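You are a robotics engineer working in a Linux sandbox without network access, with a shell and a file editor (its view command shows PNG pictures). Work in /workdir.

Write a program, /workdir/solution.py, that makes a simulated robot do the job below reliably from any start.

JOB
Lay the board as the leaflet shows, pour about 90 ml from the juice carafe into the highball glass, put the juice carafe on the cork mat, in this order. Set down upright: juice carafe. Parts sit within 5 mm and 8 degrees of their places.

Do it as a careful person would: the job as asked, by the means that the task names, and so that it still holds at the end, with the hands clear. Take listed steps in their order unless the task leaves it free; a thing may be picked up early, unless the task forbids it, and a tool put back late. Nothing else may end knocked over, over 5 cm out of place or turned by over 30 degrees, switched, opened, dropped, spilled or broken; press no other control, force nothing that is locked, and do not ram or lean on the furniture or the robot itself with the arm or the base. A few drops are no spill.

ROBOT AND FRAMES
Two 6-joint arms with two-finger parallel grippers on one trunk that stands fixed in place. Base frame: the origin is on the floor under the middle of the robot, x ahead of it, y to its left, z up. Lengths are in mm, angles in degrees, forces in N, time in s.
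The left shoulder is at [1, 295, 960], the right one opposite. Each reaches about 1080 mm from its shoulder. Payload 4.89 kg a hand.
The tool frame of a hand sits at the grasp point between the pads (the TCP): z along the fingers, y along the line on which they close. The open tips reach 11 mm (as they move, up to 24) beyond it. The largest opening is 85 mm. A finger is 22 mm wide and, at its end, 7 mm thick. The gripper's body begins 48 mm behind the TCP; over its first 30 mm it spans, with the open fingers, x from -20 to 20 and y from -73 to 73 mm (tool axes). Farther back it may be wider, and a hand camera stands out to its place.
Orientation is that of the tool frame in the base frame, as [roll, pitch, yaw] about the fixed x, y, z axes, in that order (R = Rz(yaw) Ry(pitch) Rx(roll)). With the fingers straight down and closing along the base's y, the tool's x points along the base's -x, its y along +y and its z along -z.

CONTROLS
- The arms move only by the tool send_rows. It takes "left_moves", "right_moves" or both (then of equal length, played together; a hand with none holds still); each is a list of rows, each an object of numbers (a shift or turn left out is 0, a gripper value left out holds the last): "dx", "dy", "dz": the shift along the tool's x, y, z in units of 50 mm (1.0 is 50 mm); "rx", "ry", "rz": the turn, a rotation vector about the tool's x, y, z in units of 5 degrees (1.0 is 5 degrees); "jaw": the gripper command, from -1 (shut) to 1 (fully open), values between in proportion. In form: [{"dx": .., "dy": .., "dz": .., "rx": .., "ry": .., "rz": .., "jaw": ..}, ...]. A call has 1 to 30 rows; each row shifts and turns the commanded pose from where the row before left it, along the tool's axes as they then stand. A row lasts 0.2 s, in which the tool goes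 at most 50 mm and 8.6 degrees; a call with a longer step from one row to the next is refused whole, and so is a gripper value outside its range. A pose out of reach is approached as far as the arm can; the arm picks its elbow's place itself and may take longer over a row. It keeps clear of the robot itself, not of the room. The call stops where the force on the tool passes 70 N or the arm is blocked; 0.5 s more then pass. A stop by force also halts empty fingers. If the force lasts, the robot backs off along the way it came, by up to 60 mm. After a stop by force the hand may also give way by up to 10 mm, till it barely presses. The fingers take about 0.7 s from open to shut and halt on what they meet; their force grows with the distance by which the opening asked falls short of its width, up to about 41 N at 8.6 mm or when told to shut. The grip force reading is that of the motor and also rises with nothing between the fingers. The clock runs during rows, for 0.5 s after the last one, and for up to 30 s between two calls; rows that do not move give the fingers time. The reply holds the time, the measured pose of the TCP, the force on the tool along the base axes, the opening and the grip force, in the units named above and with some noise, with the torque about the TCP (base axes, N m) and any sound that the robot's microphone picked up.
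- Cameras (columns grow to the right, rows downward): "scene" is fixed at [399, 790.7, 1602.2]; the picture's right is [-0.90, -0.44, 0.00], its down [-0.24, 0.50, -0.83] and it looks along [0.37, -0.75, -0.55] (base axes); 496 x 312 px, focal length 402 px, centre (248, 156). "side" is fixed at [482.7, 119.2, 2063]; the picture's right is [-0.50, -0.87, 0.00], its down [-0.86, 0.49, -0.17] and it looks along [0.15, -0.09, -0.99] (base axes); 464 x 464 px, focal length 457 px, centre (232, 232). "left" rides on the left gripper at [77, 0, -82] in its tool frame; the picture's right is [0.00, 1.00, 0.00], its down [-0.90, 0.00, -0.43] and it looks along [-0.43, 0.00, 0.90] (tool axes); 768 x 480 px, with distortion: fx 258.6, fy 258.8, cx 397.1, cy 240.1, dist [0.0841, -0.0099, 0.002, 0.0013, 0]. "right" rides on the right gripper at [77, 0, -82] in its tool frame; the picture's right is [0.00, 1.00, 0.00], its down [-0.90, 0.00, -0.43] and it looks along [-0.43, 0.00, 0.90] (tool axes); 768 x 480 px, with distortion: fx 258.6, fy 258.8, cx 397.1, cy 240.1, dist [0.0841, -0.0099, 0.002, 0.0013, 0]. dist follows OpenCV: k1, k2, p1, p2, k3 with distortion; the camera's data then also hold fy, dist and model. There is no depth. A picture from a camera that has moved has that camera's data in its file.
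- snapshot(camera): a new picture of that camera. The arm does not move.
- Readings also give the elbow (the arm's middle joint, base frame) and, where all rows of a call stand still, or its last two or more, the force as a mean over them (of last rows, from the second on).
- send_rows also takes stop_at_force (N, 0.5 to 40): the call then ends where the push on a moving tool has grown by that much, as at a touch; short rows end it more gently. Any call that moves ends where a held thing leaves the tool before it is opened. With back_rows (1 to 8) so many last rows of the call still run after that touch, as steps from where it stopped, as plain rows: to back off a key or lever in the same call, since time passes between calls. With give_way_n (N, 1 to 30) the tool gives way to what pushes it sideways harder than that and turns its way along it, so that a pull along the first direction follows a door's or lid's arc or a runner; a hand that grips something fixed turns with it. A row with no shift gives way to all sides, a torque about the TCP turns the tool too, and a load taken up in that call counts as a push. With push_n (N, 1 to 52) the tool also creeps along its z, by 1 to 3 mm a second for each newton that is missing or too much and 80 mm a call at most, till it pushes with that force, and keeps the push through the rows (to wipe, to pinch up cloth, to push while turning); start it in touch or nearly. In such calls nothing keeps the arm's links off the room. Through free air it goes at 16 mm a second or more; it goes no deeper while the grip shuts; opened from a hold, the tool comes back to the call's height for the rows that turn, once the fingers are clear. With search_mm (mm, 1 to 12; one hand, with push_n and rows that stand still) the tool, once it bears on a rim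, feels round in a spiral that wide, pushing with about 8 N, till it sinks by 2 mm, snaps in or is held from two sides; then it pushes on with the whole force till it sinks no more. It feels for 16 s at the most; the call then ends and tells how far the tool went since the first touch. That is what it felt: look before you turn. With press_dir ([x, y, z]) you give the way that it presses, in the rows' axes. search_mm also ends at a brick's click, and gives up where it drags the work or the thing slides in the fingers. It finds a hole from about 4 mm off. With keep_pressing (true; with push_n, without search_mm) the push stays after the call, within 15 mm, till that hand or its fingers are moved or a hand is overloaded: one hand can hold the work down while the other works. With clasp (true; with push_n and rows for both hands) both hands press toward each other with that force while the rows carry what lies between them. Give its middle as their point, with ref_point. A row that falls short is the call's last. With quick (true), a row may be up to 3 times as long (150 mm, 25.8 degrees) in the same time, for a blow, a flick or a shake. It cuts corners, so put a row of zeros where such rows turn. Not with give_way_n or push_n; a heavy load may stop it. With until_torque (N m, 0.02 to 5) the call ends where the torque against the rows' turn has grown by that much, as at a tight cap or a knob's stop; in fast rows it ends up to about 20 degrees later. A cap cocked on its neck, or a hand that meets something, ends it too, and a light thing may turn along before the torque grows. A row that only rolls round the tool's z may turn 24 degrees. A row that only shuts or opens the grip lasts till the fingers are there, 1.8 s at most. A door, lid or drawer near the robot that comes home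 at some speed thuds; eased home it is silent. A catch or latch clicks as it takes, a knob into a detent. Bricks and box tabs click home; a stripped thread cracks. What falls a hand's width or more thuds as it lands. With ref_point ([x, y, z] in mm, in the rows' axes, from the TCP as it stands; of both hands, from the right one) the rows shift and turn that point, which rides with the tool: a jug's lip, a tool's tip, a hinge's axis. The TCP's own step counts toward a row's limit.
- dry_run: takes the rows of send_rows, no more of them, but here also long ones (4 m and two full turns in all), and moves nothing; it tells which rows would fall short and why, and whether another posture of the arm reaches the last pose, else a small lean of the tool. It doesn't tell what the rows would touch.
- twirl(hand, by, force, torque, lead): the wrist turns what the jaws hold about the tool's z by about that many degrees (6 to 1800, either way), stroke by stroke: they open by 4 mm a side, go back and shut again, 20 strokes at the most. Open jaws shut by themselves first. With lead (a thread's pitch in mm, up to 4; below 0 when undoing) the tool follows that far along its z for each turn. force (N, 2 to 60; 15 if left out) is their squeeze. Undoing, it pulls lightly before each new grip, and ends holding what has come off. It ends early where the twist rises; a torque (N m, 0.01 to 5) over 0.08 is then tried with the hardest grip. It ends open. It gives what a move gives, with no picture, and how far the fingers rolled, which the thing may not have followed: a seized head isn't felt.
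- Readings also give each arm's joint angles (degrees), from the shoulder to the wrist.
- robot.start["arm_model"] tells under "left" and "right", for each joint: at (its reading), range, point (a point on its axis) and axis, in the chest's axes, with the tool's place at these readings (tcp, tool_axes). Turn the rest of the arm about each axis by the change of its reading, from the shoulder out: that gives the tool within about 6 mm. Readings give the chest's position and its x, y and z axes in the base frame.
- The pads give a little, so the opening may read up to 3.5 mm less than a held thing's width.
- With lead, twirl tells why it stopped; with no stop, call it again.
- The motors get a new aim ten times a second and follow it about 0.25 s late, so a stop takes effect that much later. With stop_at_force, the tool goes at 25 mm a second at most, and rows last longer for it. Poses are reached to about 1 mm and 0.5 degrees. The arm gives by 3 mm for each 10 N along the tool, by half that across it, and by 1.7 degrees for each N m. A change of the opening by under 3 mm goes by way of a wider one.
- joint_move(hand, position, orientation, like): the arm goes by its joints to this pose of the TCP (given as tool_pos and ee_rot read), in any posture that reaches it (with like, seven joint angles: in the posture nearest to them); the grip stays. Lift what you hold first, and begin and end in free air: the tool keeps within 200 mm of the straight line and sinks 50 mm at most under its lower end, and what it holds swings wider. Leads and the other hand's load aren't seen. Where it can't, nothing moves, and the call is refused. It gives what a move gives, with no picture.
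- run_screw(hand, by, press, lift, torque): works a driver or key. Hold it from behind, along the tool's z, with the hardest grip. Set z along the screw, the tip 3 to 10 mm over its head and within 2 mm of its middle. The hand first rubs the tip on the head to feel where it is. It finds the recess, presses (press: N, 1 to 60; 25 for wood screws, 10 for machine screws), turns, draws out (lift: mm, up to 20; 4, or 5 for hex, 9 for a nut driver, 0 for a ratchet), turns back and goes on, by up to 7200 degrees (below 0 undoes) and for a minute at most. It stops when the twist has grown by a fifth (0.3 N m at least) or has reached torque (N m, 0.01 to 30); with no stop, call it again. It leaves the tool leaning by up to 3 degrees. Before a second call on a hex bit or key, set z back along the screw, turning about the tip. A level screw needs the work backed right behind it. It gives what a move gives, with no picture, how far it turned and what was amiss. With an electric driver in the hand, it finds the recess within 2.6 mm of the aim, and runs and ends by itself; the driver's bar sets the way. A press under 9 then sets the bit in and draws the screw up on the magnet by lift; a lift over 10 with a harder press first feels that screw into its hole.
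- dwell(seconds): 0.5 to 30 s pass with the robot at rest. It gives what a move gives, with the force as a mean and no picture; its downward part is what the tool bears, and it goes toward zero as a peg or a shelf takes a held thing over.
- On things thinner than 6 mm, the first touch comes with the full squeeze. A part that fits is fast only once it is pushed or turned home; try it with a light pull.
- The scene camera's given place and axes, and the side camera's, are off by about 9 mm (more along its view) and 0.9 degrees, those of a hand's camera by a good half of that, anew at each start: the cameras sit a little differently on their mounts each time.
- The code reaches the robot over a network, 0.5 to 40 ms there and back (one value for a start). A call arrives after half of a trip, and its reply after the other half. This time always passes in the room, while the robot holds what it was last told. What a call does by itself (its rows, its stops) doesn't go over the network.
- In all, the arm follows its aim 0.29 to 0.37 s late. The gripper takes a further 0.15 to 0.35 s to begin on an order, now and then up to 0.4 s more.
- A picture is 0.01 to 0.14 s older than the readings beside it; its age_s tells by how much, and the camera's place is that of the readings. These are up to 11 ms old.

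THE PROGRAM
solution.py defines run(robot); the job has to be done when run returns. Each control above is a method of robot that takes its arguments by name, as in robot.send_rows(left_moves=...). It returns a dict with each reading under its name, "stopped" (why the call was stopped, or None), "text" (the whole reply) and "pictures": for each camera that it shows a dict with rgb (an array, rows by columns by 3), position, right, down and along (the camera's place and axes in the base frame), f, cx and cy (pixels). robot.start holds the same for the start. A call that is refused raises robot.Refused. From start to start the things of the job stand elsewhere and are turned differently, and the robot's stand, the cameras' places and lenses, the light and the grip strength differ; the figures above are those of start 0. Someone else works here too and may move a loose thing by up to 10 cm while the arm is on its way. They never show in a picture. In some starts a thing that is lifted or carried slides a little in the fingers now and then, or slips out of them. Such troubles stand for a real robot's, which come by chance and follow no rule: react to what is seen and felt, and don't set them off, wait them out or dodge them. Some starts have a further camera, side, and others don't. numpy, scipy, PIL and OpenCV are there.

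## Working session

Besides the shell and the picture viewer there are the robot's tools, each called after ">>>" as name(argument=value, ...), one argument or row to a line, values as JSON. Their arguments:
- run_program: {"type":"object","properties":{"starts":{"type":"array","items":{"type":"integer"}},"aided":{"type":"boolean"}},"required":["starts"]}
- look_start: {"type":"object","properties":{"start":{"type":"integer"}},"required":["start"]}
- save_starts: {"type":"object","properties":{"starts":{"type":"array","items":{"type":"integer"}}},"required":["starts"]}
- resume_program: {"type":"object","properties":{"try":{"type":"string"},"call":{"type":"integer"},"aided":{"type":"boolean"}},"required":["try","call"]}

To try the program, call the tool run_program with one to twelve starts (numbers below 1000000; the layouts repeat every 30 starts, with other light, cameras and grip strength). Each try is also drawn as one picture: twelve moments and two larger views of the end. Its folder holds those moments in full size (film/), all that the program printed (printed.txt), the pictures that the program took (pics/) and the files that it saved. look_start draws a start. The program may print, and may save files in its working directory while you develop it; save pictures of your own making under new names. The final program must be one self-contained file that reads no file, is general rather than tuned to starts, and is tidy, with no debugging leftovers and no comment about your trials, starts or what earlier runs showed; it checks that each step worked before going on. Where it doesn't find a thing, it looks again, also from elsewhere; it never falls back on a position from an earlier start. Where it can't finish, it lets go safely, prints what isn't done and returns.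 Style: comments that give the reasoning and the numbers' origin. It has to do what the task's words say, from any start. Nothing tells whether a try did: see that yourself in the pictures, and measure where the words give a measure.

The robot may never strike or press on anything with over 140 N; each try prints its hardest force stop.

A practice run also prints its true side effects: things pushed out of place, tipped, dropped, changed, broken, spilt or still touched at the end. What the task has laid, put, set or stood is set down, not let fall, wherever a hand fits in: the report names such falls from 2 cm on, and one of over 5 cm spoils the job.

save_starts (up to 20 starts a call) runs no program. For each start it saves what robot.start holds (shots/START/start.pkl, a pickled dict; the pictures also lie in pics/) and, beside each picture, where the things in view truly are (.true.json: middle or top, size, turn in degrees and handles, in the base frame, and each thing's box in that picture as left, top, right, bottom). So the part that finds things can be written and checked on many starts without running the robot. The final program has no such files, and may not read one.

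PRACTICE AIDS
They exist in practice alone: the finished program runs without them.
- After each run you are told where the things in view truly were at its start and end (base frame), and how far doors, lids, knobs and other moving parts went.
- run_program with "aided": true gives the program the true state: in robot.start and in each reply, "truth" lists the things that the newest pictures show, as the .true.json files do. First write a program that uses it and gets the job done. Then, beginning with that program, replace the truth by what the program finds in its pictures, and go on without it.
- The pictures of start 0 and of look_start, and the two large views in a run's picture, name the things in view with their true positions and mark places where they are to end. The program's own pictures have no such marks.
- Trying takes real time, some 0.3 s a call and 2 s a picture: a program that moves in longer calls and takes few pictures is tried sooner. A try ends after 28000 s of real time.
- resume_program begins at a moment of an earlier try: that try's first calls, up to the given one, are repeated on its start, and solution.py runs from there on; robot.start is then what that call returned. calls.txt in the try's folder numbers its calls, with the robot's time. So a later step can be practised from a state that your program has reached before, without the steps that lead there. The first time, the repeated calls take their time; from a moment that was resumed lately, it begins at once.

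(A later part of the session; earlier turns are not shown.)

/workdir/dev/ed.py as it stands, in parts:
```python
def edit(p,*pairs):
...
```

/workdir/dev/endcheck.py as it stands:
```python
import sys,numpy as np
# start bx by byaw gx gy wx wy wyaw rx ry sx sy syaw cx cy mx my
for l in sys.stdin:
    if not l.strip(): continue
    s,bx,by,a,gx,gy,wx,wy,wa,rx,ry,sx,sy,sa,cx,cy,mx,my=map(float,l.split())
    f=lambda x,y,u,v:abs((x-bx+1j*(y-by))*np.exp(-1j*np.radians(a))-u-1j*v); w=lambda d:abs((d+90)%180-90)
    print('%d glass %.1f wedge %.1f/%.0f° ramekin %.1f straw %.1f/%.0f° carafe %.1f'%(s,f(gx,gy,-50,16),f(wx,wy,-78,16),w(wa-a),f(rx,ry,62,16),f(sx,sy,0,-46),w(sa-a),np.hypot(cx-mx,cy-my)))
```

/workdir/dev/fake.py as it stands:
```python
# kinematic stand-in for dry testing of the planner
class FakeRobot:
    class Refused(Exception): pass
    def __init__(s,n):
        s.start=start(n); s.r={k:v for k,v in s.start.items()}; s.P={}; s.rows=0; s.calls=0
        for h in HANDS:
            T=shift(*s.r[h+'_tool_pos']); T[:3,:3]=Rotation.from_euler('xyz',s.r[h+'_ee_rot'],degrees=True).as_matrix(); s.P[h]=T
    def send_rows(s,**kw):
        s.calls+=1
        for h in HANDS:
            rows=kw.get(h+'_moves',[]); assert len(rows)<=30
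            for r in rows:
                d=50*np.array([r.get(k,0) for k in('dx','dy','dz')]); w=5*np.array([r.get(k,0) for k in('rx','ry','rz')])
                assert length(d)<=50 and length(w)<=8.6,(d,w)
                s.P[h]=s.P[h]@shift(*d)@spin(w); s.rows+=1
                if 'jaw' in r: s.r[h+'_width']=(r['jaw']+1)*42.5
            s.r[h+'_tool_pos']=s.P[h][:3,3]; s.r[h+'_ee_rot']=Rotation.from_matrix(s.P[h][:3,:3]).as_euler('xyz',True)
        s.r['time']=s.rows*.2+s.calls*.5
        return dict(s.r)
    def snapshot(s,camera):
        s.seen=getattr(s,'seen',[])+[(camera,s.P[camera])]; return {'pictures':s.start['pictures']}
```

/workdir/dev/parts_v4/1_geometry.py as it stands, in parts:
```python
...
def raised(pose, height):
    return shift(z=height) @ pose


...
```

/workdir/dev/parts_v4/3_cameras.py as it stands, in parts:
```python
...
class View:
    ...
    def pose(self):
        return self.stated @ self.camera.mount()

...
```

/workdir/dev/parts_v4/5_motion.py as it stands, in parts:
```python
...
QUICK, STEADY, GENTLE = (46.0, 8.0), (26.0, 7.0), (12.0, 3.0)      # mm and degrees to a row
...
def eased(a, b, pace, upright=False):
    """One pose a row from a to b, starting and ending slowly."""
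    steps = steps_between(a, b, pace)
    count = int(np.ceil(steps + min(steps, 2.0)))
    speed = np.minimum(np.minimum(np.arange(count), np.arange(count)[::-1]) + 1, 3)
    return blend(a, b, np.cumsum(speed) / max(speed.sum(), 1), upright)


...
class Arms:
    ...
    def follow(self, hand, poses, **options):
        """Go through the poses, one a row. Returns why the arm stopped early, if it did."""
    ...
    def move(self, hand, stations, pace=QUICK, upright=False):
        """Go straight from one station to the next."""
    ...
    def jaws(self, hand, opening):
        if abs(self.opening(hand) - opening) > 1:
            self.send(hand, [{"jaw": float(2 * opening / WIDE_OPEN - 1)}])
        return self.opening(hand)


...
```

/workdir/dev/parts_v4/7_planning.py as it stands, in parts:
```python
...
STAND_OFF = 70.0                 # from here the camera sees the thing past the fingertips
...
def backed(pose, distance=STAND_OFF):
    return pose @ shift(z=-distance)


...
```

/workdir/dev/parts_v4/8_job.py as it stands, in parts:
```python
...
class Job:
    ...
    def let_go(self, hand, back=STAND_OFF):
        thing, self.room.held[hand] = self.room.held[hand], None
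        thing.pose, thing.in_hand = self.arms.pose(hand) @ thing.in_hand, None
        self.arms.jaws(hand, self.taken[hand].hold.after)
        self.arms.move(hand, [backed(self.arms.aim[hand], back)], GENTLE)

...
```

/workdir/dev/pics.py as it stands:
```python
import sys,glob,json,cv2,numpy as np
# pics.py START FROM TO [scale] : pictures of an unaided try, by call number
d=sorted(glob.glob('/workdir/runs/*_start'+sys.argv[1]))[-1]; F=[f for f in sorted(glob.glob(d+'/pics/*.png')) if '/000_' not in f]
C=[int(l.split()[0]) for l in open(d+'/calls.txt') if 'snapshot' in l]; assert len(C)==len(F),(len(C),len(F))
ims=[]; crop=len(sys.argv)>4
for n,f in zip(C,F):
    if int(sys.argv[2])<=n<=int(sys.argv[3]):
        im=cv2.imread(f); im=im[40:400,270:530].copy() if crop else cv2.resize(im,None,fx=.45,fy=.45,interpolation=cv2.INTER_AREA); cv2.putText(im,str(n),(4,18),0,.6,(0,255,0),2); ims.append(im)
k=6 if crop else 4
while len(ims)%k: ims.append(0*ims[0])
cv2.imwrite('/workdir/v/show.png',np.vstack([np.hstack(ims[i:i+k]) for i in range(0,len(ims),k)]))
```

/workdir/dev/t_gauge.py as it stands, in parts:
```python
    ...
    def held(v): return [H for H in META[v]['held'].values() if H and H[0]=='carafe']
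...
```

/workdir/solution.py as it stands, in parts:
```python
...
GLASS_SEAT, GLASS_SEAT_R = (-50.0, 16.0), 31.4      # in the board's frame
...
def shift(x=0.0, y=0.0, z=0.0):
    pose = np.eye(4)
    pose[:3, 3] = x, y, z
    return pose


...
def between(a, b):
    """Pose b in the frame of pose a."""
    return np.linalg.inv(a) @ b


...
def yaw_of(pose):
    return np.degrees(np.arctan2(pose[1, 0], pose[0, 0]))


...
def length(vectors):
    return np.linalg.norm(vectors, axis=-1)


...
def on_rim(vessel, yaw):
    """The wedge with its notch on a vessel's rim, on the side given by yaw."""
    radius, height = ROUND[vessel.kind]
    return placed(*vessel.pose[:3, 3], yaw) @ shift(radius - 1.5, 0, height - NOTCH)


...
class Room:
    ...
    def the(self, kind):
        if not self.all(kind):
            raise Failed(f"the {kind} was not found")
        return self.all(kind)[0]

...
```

View /workdir/v/show.png

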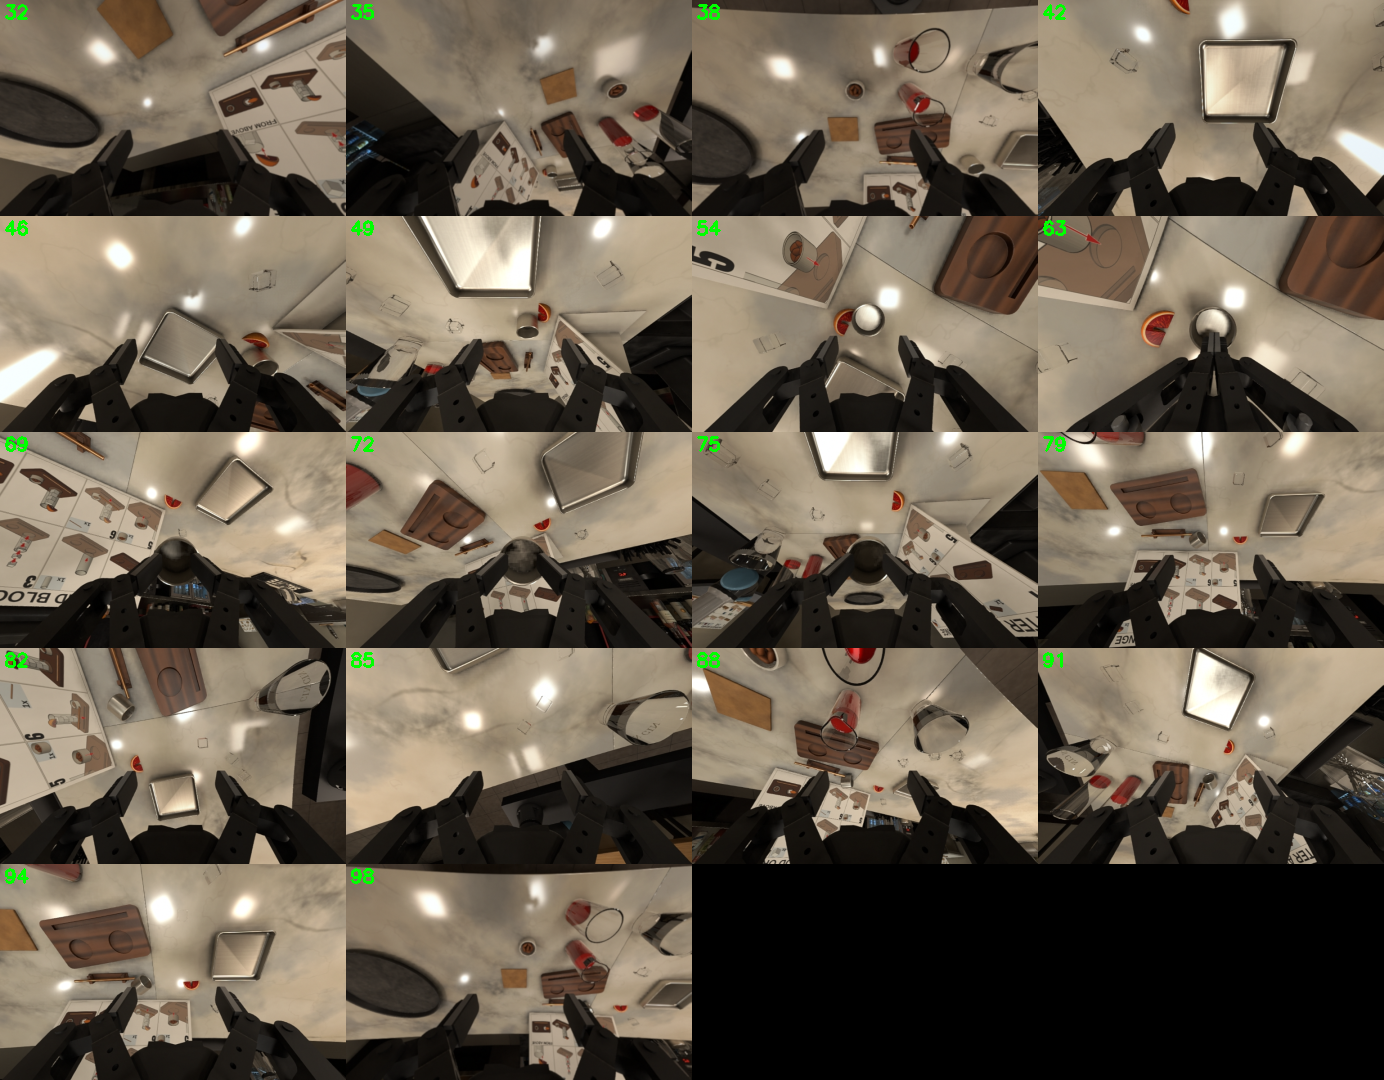

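```bash
cd /workdir; sed -n '/def jaws/,/^class /p' dev/parts/5_motion.py; sed -n 1,200p dev/parts/6_eyes.py; cat dev/build.sh; ls dev/*.py | tr '\n' ' '
```

```text
    def jaws(self, hand, opening):
        if abs(self.opening(hand) - opening) > 1:
            self.send(hand, [{"jaw": float(2 * opening / WIDE_OPEN - 1)}])
        return self.opening(hand)


class Room:


# ---------------------------------------------------------------- looking

# Yaw of the tool, its lean away from the camera's side, and its height over the counter. Turns,
# leans and heights must all differ to pin down a camera; the lowest clears the carafe by 75 mm.
SURVEY = ((0, 12, 300), (80, -10, 260), (160, 0, 235), (30, 20, 235), (-70, 10, 280), (0, 0, 260))

# The least score that counts as a sighting, in the order of search: what is found hides what
# stands behind it from the searches that follow. Bare marble and look-alikes score less.
LEAST_SCORE = {"leaflet": 0.4, "carafe": 0.42, "glass": 0.37, "tumbler": 0.3, "board": 0.5, "pan": 0.35,
               "mat": 0.55, "ramekin": 0.48, "cup": 0.22, "wedge": 0.34, "straw": 0.36, "rest": 0.45,
               "cube": 0.18}
# The same for one close picture of a thing at the place where it should be.
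CLOSE_SCORE = {"carafe": 0.22, "glass": 0.25, "board": 0.34, "mat": 0.5, "ramekin": 0.5, "cup": 0.35,
               "wedge": 0.46, "straw": 0.46, "cube": 0.16}
BYSTANDERS = ("leaflet", "tumbler", "pan", "cup", "rest")       # the job can do without these
STRAY = 130.0                    # a thing is sought to beyond the 100 mm that it may be moved


def surroundings(thing, reach=STRAY):
    """Points of the counter around a thing."""
    return np.vstack([ring(radius, COUNTER, 12, thing.pose[:2, 3]) for radius in (50, reach)])


class Eyes:
    """Takes the pictures and keeps the room's things up to date."""

    def __init__(self, room):
        self.room, self.arms = room, room.arms
        pictures = self.arms.read["pictures"]
        self.cameras = {name: Camera(picture, self.arms.pose(name) if name in HANDS else None)
                        for name, picture in pictures.items()}
        self.calibrated, self.expected = False, {"cube": CUBES}
        views = [View(self.cameras[name], pictures[name]) for name in pictures]
        area = work_area(views)
        room.mind_edge(*front_edge(views, area.mean(0)))
        self.area = area[np.min([length(area - base) for base in self.arms.base.values()], 0) < REACH]

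    def snap(self, hand):
        """A picture from the hand, once it has come to rest."""
        self.arms.rest(hand, 1)
        picture = self.arms.robot.snapshot(camera=hand)["pictures"][hand]
        return View(self.cameras[hand], picture, self.arms.pose(hand), self.arms.opening(hand),
                    self.room.held[hand])

    def sight(self, hand, poses, points):
        """How well each point would show from each pose of the hand: 0 if not, 1 from 300 mm."""
        camera, load = self.cameras[hand], self.room.held[hand]
        eyes = poses @ camera.on_tool @ camera.mount()
        away = points - eyes[:, None, :3, 3]
        free = cv2.erode(camera.past_fingers(self.arms.opening(hand)), disc(12))
        shown = sample(free, camera.pixels(away @ eyes[:, :3, :3]))
        if load:
            shown *= [~Thing(load.kind, pose @ load.in_hand).hides(points, eye[:3, 3])
                      for pose, eye in zip(poses, eyes)]
        return shown * np.minimum(300 * -away[..., 2] / length(away) ** 2, 1.0) ** 2

    def sweep(self, area, turned=0.0):
        """Pictures that together show all of the area several times."""
        views, unseen = [], np.exp(-(length(area - area.mean(0)) / 450) ** 2)   # most in the middle
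        spots = level_grid(area.min(0)[:2] - 100, area.max(0)[:2] + 100, COUNTER, 50.0).reshape(-1, 3)
        for hand in HANDS:
            self.room.park(other(hand))
            self.arms.jaws(hand, WIDE_OPEN)
            # Each arm sees to its own side, and stays short of the leaflet's top edge.
            ours, theirs = [length(area - self.arms.base[h]) for h in (hand, other(hand))]
            share = np.clip(1 + (theirs - ours) / 300, 0.1, 1.0)
            near = spots[(length(spots - self.arms.base[hand]) < 760) & (spots[:, 0] > 250)]
            for yaw, lean, height in SURVEY:
                attitude = turn("z", turned + yaw * (1 if hand == "left" else -1)) @ leaning((lean, 0), 0)
                poses = np.array([shift(*spot + height * UP) @ attitude for spot in near])
                poses = poses[(self.room.crowding(hand, poses, WIDE_OPEN) < 0.2)
                              & (self.room.gap_between_arms(hand, poses) > 80)]
                if len(poses):
                    sights = self.sight(hand, poses, area)
                    best = (sights @ (unseen * share)).argmax()
                    unseen *= 1 - 0.9 * sights[best]
                    self.room.go(hand, poses[best])
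                    views.append(self.snap(hand))
        return views

    def missing(self):
        return [kind for kind in LEAST_SCORE if len(self.room.all(kind)) < self.expected.get(kind, 1)]

    def take_stock(self, area, views):
        """Forget what the views plainly show to be gone from the area, and find what is missing."""
        for thing in self.room.besides(None):
            if length(area[:, :2] - thing.pose[:2, 3]).min() < 50:
                close = [view for view in views if length(view.eye() - thing.pose[:3, 3]) < 400]
                sighting = fit(thing.kind, thing.pose, close, self.room.besides(thing), (0.8,))
                if sighting.seen > 0.8 and sighting.score < 0.6 * LEAST_SCORE[thing.kind]:
                    self.room.things.remove(thing)
        for kind in self.missing():
            for sighting in find(kind, area, views, self.room.besides(None)):
                new = all(apart(sighting.pose, twin.pose) > CUBE - 3 for twin in self.room.all(kind))
                if new and sighting.score > LEAST_SCORE[kind] and kind in self.missing():
                    self.room.things.append(Thing(kind, sighting.pose))

    def note_bare_marble(self, views):
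        """How far each point of the area is from the counter's edge or anything dark on it."""
        plane = level_grid(self.area.min(0)[:2], self.area.max(0)[:2], COUNTER, 10.0)
        seen, marble = cv2.split(sum(view.at(np.dstack([view.free, view.marble]), plane) for view in views))
        bare = np.pad(np.uint8(blur(marble / (seen + 0.1), 0.8) > 0.5), 1)
        cells = np.round((self.area - plane[0, 0])[:, :2] / 10).astype(int) + 1
        self.room.bare = self.area, 10 * cv2.distanceTransform(bare, cv2.DIST_L2, 5)[tuple(cells.T)]

    def look_for_faint_ice(self, views, tried):
        """Far off or by the pan's wall ice hardly shows, so its likeliest places get a closer look."""
        hints = find("cube", self.area, views, self.room.besides(None)) if "cube" in self.missing() else []
        hints.sort(key=lambda hint: -hint.score / 2 ** sum(apart(hint.pose, pose) < 60 for pose in tried))
        for _ in range(4):
            if hints and "cube" in self.missing():
                tried.append(hints[0].pose)
                with suppress(Failed):
                    self.review(Thing("cube", tried[-1]), reach=70.0)
                hints = [hint for hint in hints if apart(hint.pose, tried[-1]) > 60]

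    def survey(self):
        """Calibrate the hand cameras and find everything; look from more sides if need be."""
        views, tried = [], []
        for turned in (0.0, 40.0, -40.0):
            views += self.sweep(self.area, turned)
            if not self.calibrated:
                for camera in {view.camera for view in views}:
                    camera.balance([view.rgb for view in views if view.camera is camera])
                self.calibrated = calibrate(views, self.area) < 0.5
            if self.calibrated:
                self.take_stock(self.area, views)
                self.note_bare_marble(views)
                self.look_for_faint_ice(views, tried)
                if not self.missing():
                    break
        self.expected.update({kind: 0 for kind in self.missing() if kind in BYSTANDERS})
        if self.missing():
            raise Lost(f"the {self.missing()[0]} was not found")

    def look_round(self, hand, points, count):
        """Close pictures of the points, each from a new side."""
        room, load, middle = self.room, self.room.held[hand], points.mean(0)
        on_tool = self.cameras[hand].on_tool
        if load:
            attitudes = [leaning(*lean_and_yaw(self.arms.aim[hand]))]
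        else:
            attitudes = [leaning((lean, 0), 0) for lean in (0, 25)]
        spread = length(points - middle).max()
        # The middle of the points on a ray through the picture's free upper half.
        rays = np.array([(0, -0.15, 1), (0, -0.45, 0.9), (-0.6, -0.25, 0.75), (0.6, -0.25, 0.75)])
        ahead = apply(on_tool, np.vstack([(170 + spread) * rays, (250 + spread) * rays]))
        poses = np.array([placed(*middle, yaw) @ attitude @ shift(*-point)
                          for attitude, yaw, point in product(attitudes, range(0, 360, 30), ahead)])
        poses = poses[room.crowding(hand, poses, self.arms.opening(hand), load) < 0.1]
        eyes = (poses @ on_tool)[:, :3, 3]
        worth = self.sight(hand, poses, points).mean(1) if len(poses) else np.zeros(0)
        for thing in room.besides(None):
            if thing.distance(middle) > 35:
                worth *= [1 - thing.hides(points, eye).mean() for eye in eyes]
        sides = (eyes - middle) / length(eyes - middle)[:, None]
        worth *= np.minimum(length(sides - UP) / 0.4, 1)    # from straight above, heights and ice do not show
        views = []
        while len(views) < count and worth.max(initial=0) > 0.02:
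            way = np.array([steps_between(self.arms.aim[hand], pose, QUICK) for pose in poses])
            best = (worth / (30 + way)).argmax()
            if room.route(hand, self.arms.aim[hand], poses[best], self.arms.opening(hand), load):
                room.go(hand, poses[best])
                views.append(self.snap(hand))
                worth *= np.minimum(length(sides - sides[best]) / 0.6, 1)
            worth[best] = 0
        return views

    def sees(self, thing, views):
        """Whether the thing shows where it should be, and nowhere near there clearly better."""
        kind, others = thing.kind, self.room.besides(thing)
        score = fit(kind, thing.pose, views, others, (0.4,)).score
        rivals = [fit(kind, thing.pose, views, others), *find(kind, surroundings(thing), views, others)]
        if score < max(CLOSE_SCORE[kind], best_first(rivals)[0].score - 0.07):
            return False
        # One picture is no better than the many before it, so it corrects the pose only a little.
        thing.pose = fit(kind, thing.pose, views, others, (0.2,)).pose
        return True

    def review(self, thing, hand=None, reach=STRAY):
        """Take stock around a thing from three sides, with the nearer hand if none is named."""
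        hand = hand or min(HANDS, key=lambda hand: length(self.arms.base[hand] - thing.pose[:3, 3]))
        self.room.park(other(hand))
        height = thing.surface()[:, 2].max() - COUNTER
        views = self.look_round(hand, surroundings(thing, reach) + height * UP, 3)
        if not views:
            raise Failed(f"the {hand} camera finds no clear view of the {thing.kind}")
        self.take_stock(surroundings(thing), views)

    def search(self, thing, hand=None):
        """Find a thing anew around where it was."""
        self.room.things.remove(thing)
        self.review(thing, hand)

    def confirm(self, thing, hand, views):
        """Make sure of a thing in the views. A search that has just found it counts for more."""
        trusted, thing.just_found = thing.just_found, False
        if not (self.sees(thing, views) or trusted):
#!/bin/sh
cd /workdir
if [ "$1" = final ]; then cat dev/parts/*.py > solution.py
elif [ "$1" = drop ]; then cat dev/parts/*.py dev/logtail.py dev/drop.py > solution.py; echo "DROP_KINDS = '$2'.split(',')" >> solution.py
else cat dev/parts/*.py dev/logtail.py > solution.py; fi
python3 -m py_compile solution.py && wc -l solution.py
dev/base0.py dev/crop.py dev/drop.py dev/e1.py dev/ed.py dev/endcheck.py dev/endpics.py dev/fake.py dev/final_v1.py dev/final_v2.py dev/final_v3.py dev/final_v4.py dev/inhand.py dev/layouts.py dev/leaf.py dev/lib.py dev/logtail.py dev/mk_inhand.py dev/mont.py dev/only_survey.py dev/pics.py dev/prune.py dev/resume.py dev/show.py dev/showlog.py dev/t_block.py dev/t_car.py dev/t_carfit.py dev/t_close.py dev/t_conf.py dev/t_cube.py dev/t_cubefalse.py dev/t_edge.py dev/t_faint.py dev/t_fall.py dev/t_find.py dev/t_full.py dev/t_gauge.py dev/t_hand.py dev/t_inhand2.py dev/t_inhand3.py dev/t_level.py dev/t_lying.py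 dev/t_moves.py dev/t_plan.py dev/t_plan_carafe.py dev/t_prof.py dev/t_roll.py dev/t_sees.py dev/t_side.py dev/t_straw.py dev/t_survey.py dev/t_swing.py dev/t_tips.py dev/t_track.py dev/t_up.py dev/t_wedge.py dev/t_why.py dev/trace.py dev/truth.py dev/vis0.py dev/x_grip.py dev/x_grip2.py dev/x_grip3.py dev/x_palm.py 
```

```bash
cd /workdir; echo "390 723 -27 149 759 -66 782 -80 -29 662 -10 746 13 -31 719 -259 720 -260
391 713 92 -102 740 137 746 163 -101 718 28 669 102 -101 718 -262 720 -260
392 663 -40 91 648 -91 649 -119 -90 647 20 710 -41 -89 720 -408 720 -410
393 714 6 -179 764 -9 791 -9 -179 651 -10 711 51 1 720 -260 720 -260
394 727 25 -168 781 19 808 25 -169 669 -4 716 70 12 721 -259 720 -260
395 770 -11 -99 795 36 799 63 -99 777 -75 725 -6 81 720 -261 720 -260
396 735 -77 -79 742 -24 740 3 -81 762 -134 688 -85 -79 720 -312 720 -310
397 772 -196 -90 791 -147 792 -120 -91 789 -259 726 -196 -91 721 -409 720 -410
398 686 -32 179 736 -49 764 -49 -2 624 -46 686 14 -1 720 -259 720 -260
399 723 -136 -77 728 -82 722 -56 -77 753 -193 679 -145 -77 719 -360 720 -360" | python3 dev/endcheck.py; echo "390 759 -66
391 740 137
392 648 -91
393 764 -9
394 781 19
395 795 36
396 742 -24
397 791 -147
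398 736 -49
399 728 -82" | python3 dev/endpics.py
```

```text
390 glass 1.5 wedge 1.0/2° ramekin 1.3 straw 0.9/0° carafe 1.4
391 glass 1.1 wedge 2.3/1° ramekin 2.2 straw 1.1/1° carafe 2.8
392 glass 0.7 wedge 1.0/1° ramekin 2.0 straw 2.1/0° carafe 2.0
393 glass 0.3 wedge 1.3/0° ramekin 1.7 straw 2.4/0° carafe 0.0
394 glass 1.9 wedge 1.5/1° ramekin 0.8 straw 1.4/0° carafe 1.4
395 glass 1.4 wedge 1.1/0° ramekin 0.9 straw 2.2/0° carafe 1.0
396 glass 1.2 wedge 4.2/2° ramekin 1.0 straw 2.0/0° carafe 2.0
397 glass 3.2 wedge 4.5/1° ramekin 1.4 straw 0.0/1° carafe 1.4
398 glass 0.3 wedge 0.5/1° ramekin 1.0 straw 0.8/0° carafe 1.0
399 glass 1.8 wedge 1.0/0° ramekin 0.5 straw 1.6/0° carafe 1.0
```

View /workdir/v/show.png

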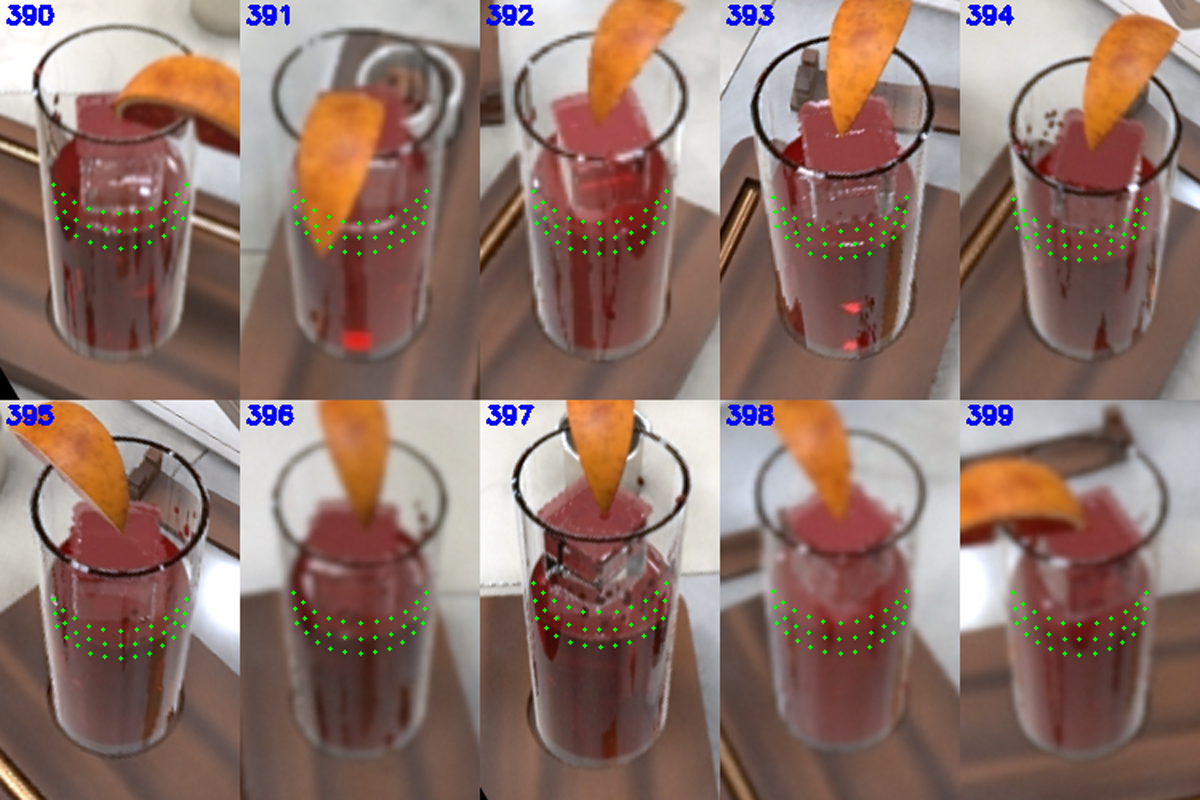

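```bash
cd /workdir; python3 - <<'E'
import sys; sys.path.insert(0,'dev'); from ed import edit
edit('8',('''    def let_go(self, hand, back=STAND_OFF):
        thing, self.room.held[hand] = self.room.held[hand], None
        thing.pose, thing.in_hand = self.arms.pose(hand) @ thing.in_hand, None
        self.arms.jaws(hand, self.taken[hand].hold.after)
        self.arms.move(hand, [backed(self.arms.aim[hand], back)], GENTLE)
''','''    def let_go(self, hand, slipped=False):
        arms, thing, opening = self.arms, self.room.held[hand], self.taken[hand].hold.after
        thing.pose, thing.in_hand, self.room.held[hand] = arms.pose(hand) @ thing.in_hand, None, None
        if slipped:     # the fingers may have shut in a vessel's mouth, and would take it from inside
            arms.jaws(hand, min(arms.opening(hand) + 10, opening))
            arms.follow(hand, eased(arms.aim[hand], raised(arms.aim[hand], 35), GENTLE, False))
            arms.jaws(hand, opening)
        else:
            arms.jaws(hand, opening)
            arms.move(hand, [backed(arms.aim[hand])], GENTLE)
'''),('self.let_go(hand, back=0)','self.let_go(hand, slipped=True)'))
E
grep -n "def eased" -A16 dev/parts/*.py | cut -d- -f3-; grep -n "def backed" -A3 dev/parts/*.py; grep -n "SEAT" dev/parts/1*; cat dev/endcheck.py; dev/build.sh
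```

```text
dev/parts/5_motion.py:30:def eased(a, b, pace, upright=False):
    """One pose a row from a to b, starting and ending slowly."""
    steps = steps_between(a, b, pace)
    count = int(np.ceil(steps + min(steps, 2.0)))
    speed = np.minimum(np.minimum(np.arange(count), np.arange(count)[::-1]) + 1, 3)
    return blend(a, b, np.cumsum(speed) / max(speed.sum(), 1), upright)


def other(hand):
    return HANDS[hand == "left"]


class Arms:
    """Moves the hands, and keeps the latest readings and the poses last commanded."""

    def __init__(self, robot):
        self.robot, self.read = robot, robot.start
dev/parts/7_planning.py:86:def backed(pose, distance=STAND_OFF):
dev/parts/7_planning.py-87-    return pose @ shift(z=-distance)
dev/parts/7_planning.py-88-
dev/parts/7_planning.py-89-
32:SEAT = 15.0                      # floors of the recesses and the groove, over the counter
33:GLASS_SEAT, GLASS_SEAT_R = (-50.0, 16.0), 31.4      # in the board's frame
34:RAMEKIN_SEAT, RAMEKIN_SEAT_R = (62.0, 16.0), 27.8
import sys,numpy as np
# start bx by byaw gx gy wx wy wyaw rx ry sx sy syaw cx cy mx my
for l in sys.stdin:
    if not l.strip(): continue
    s,bx,by,a,gx,gy,wx,wy,wa,rx,ry,sx,sy,sa,cx,cy,mx,my=map(float,l.split())
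    f=lambda x,y,u,v:abs((x-bx+1j*(y-by))*np.exp(-1j*np.radians(a))-u-1j*v); w=lambda d:abs((d+90)%180-90)
    print('%d glass %.1f wedge %.1f/%.0f° ramekin %.1f straw %.1f/%.0f° carafe %.1f'%(s,f(gx,gy,-50,16),f(wx,wy,-78,16),w(wa-a),f(rx,ry,62,16),f(sx,sy,0,-46),w(sa-a),np.hypot(cx-mx,cy-my)))
2291 solution.py
```

>>> run_program(
  starts=[396,397],
  aided=true,
)

```text
start 396: the program ran to its end; ended at 681 s after 338 calls; force stops 0; side effects: none; picture: runs/051_start396/film.png
truly, at the start (base frame, mm): serving board middle [735.0, -77.0, 956.0], turned -79.0 degrees; highball glass middle [477.0, -128.0, 1017.0], turned -147.0 degrees; large ice cube middle [559.0, 273.0, 959.0], turned -145.0 degrees; large ice cube middle [674.0, 145.0, 959.0], turned -3.0 degrees; large ice cube middle [593.0, 210.0, 959.0], turned 128.0 degrees; large ice cube middle [984.0, 274.0, 959.0], turned -133.0 degrees; notched orange wedge middle [894.0, 179.0, 951.0], turned 93.0 degrees; almond ramekin middle [571.0, -259.0, 962.0], turned -180.0 degrees; copper straw middle [861.0, -93.0, 965.0], turned -93.0 degrees; juice carafe middle [582.0, -105.0, 1018.0], turned -63.0 degrees; cork mat top [720.0, -310.0, 950.0], turned -90.0 degrees; rocks glass middle [510.0, 60.0, 1002.0], turned -79.0 degrees
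truly, at the end (base frame, mm): serving board middle [735.0, -77.0, 956.0], turned -79.0 degrees; highball glass middle [742.0, -25.0, 1032.0], turned 163.0 degrees; large ice cube middle [740.0, -20.0, 986.0], turned -138.0 degrees; large ice cube middle [742.0, -26.0, 1042.0], turned -19.0 degrees; large ice cube middle [744.0, -26.0, 1014.0], turned 134.0 degrees; large ice cube middle [742.0, -26.0, 1070.0], turned 174.0 degrees; notched orange wedge middle [737.0, 2.0, 1103.0], turned -81.0 degrees; almond ramekin middle [761.0, -134.0, 977.0], turned 146.0 degrees; copper straw middle [690.0, -86.0, 964.0], turned -79.0 degrees; juice carafe middle [719.0, -313.0, 1023.0], turned -167.0 degrees; cork mat top [720.0, -310.0, 950.0], turned -90.0 degrees
[199] glass did not show.
[261] straw did not show.
[317] Poured 94 ml.
[338] All steps are done.
real 857 cpu 146 sim 681 calls 339

start 397: the program ran to its end; ended at 609 s after 306 calls; force stops 0; side effects: none; picture: runs/051_start397/film.png
truly, at the start (base frame, mm): serving board middle [772.0, -196.0, 956.0], turned -90.0 degrees; highball glass middle [508.0, -516.0, 1017.0], turned -80.0 degrees; large ice cube middle [626.0, 42.0, 959.0], turned -49.0 degrees; large ice cube middle [735.0, 72.0, 959.0], turned -158.0 degrees; large ice cube middle [841.0, 94.0, 959.0], turned -75.0 degrees; large ice cube middle [498.0, -219.0, 959.0], turned 157.0 degrees; notched orange wedge middle [818.0, 3.0, 983.0], turned -60.0 degrees; almond ramekin middle [873.0, -417.0, 962.0], turned 6.0 degrees; copper straw middle [882.0, -117.0, 965.0], turned -98.0 degrees; juice carafe middle [574.0, -306.0, 1018.0], turned 151.0 degrees; cork mat top [720.0, -410.0, 950.0], turned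 -90.0 degrees; rocks glass middle [510.0, -40.0, 1002.0], turned -79.0 degrees
truly, at the end (base frame, mm): serving board middle [772.0, -196.0, 956.0], turned -90.0 degrees; highball glass middle [788.0, -146.0, 1032.0], turned -156.0 degrees; large ice cube middle [794.0, -150.0, 1014.0], turned -32.0 degrees; large ice cube middle [782.0, -143.0, 1042.0], turned 164.0 degrees; large ice cube middle [788.0, -146.0, 1070.0], turned -45.0 degrees; large ice cube middle [785.0, -141.0, 986.0], turned -167.0 degrees; notched orange wedge middle [788.0, -119.0, 1103.0], turned -91.0 degrees; almond ramekin middle [788.0, -257.0, 977.0], turned -25.0 degrees; copper straw middle [726.0, -196.0, 964.0], turned -90.0 degrees; juice carafe middle [719.0, -412.0, 1023.0], turned 168.0 degrees; cork mat top [720.0, -410.0, 950.0], turned -90.0 degrees
[229] straw did not show.
[285] Poured 94 ml.
[306] All steps are done.
real 749 cpu 141 sim 609 calls 307
```

```bash
cd /workdir; dev/build.sh final; sed -i "s#d=sorted(glob.glob('/workdir/runs/\*_start'+sys.argv\[1\]))\[-1\]#d=sorted(glob.glob('/workdir/runs/*'+(sys.argv[1] if '_' in sys.argv[1] else '_start'+sys.argv[1])))[-1]#" dev/pics.py; python3 dev/pics.py 050_start397 40 215
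```

```text
2246 solution.py
```

View /workdir/v/show.png

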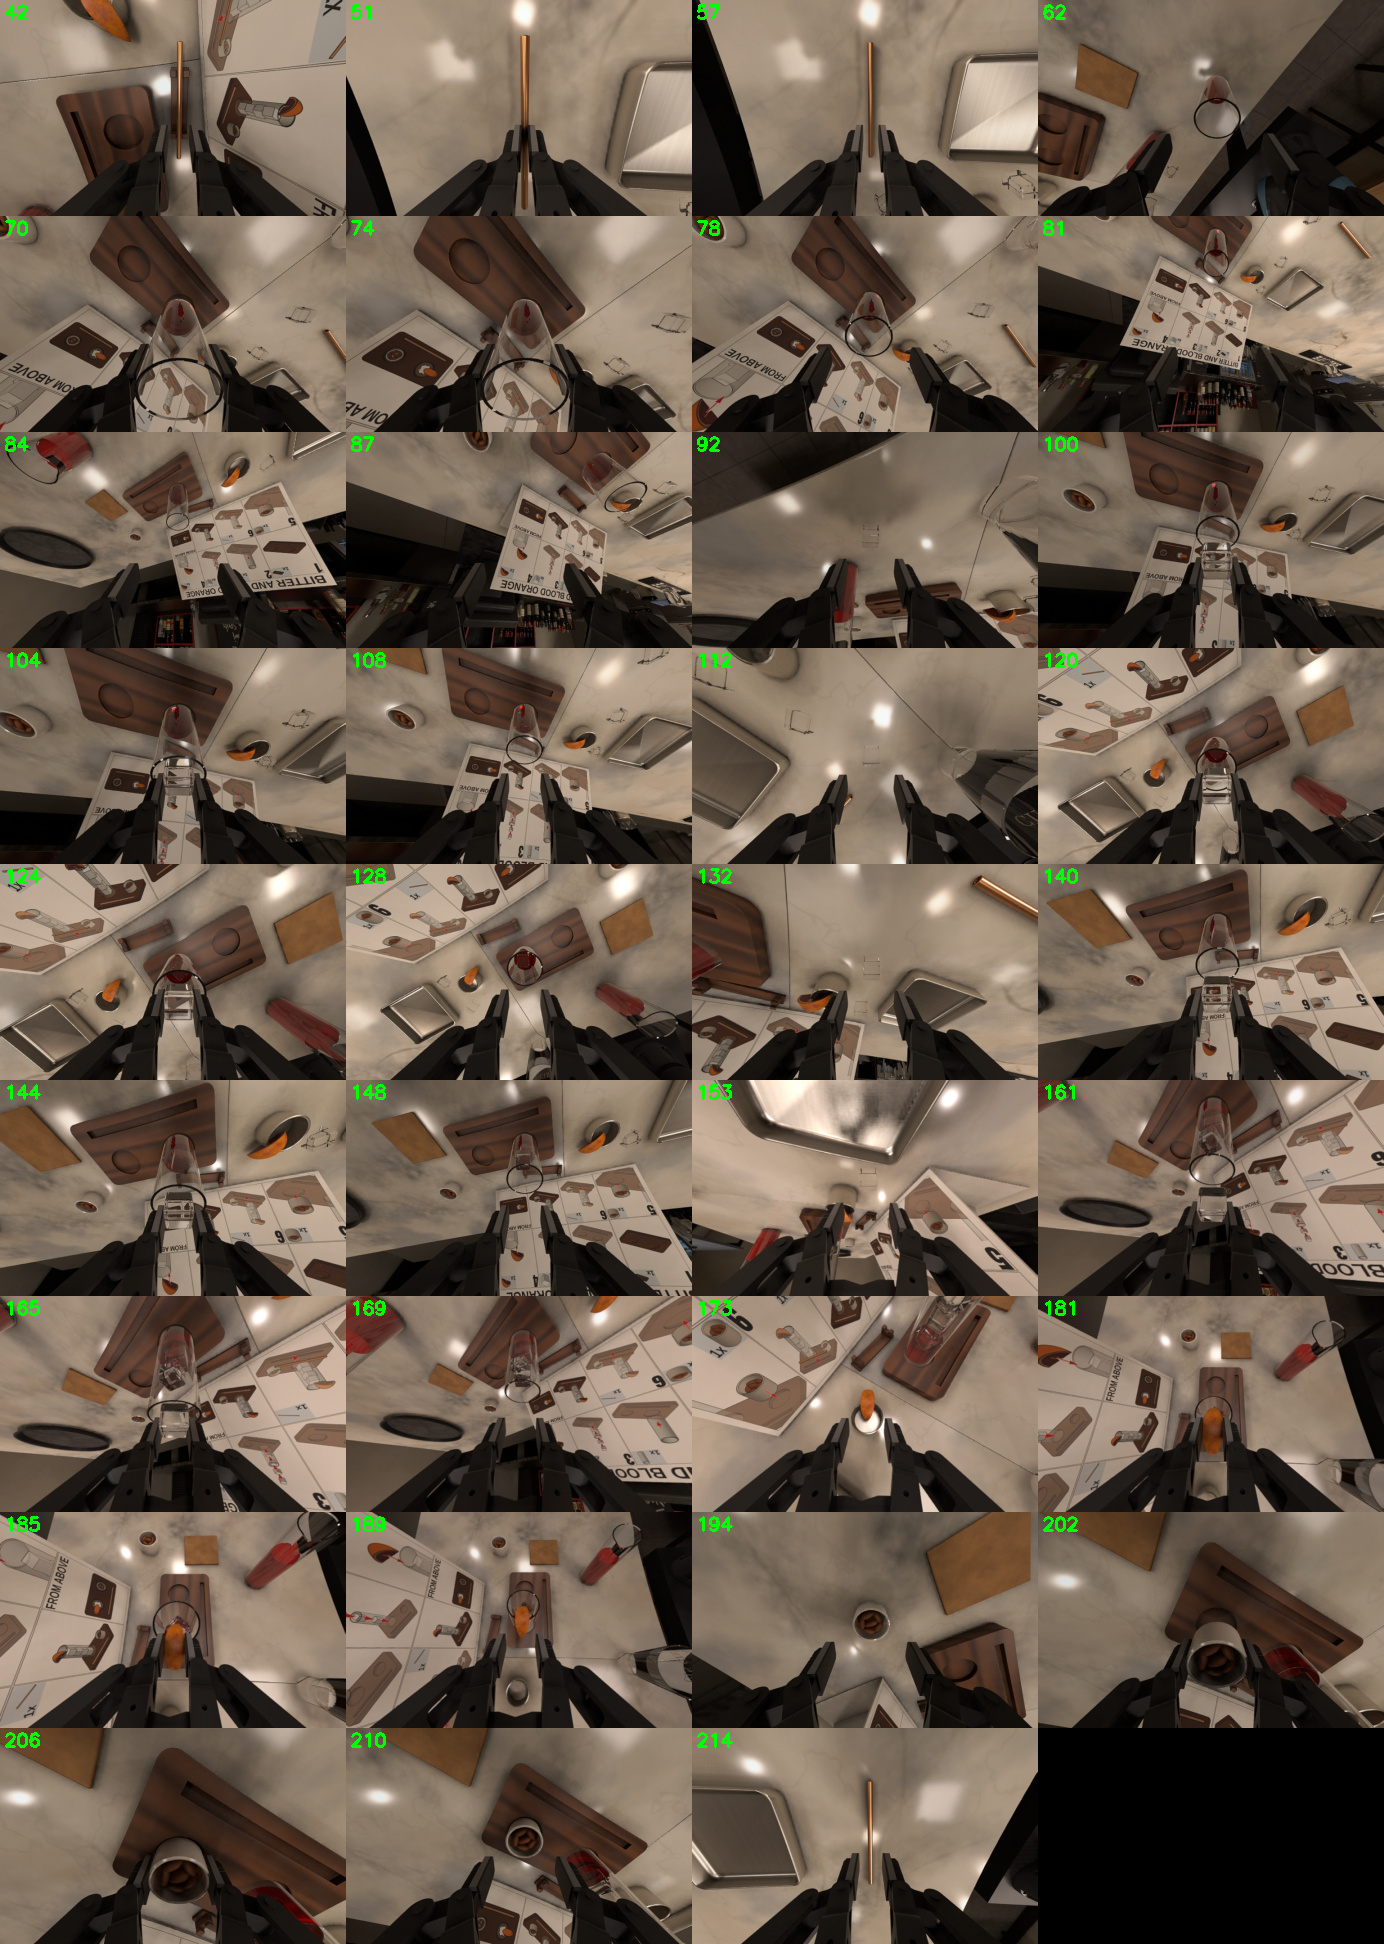

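```bash
cd /workdir; python3 - <<'E'
import sys; sys.path.insert(0,'dev'); from ed import edit
edit('8',('''        if kind == "wedge":
            place = on_rim(base, yaw_of(self.room.the("board").pose) + 180)
''','''        if kind == "wedge":     # the glass has 3 mm of play in its recess; the wedge shares only half
            board = self.room.the("board").pose
            aside = np.clip(between(board, base.pose)[1, 3] - GLASS_SEAT[1], -3, 3)
            place = on_rim(base, yaw_of(board) + 180) @ shift(y=aside / 2)
'''),('''        # The groove holds the straw to 3.5 mm, and it is seen to no better than that along its length.
        leeway = 7.0 if thing.kind == "straw" and abs(between(place, pose)[1:3, 3]).max() < 3.5 else 4.0
''','''        leeway = 3.5 if thing.kind == "wedge" else 4.0      # the task's 5 mm, less what is not seen
        # The groove holds the straw to 3.5 mm, and it is seen to no better than that along its length.
        if thing.kind == "straw" and abs(between(place, pose)[1:3, 3]).max() < 3.5:
            leeway = 7.0
'''),('GENTLE, False))','GENTLE))'))
E
grep -n "^def shift" -A4 dev/parts/1*; dev/build.sh final; awk 'length>112' solution.py; cp solution.py dev/final_v5.py; rm -rf dev/parts_v5; cp -r dev/parts dev/parts_v5; python3 dev/t_full.py "[(6,1),(7,2)]" | tail -8
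```

```text
65:def shift(x=0.0, y=0.0, z=0.0):
66-    pose = np.eye(4)
67-    pose[:3, 3] = x, y, z
68-    return pose
69-
2250 solution.py
 
of 2 troubled 0 mean cpu 46
```

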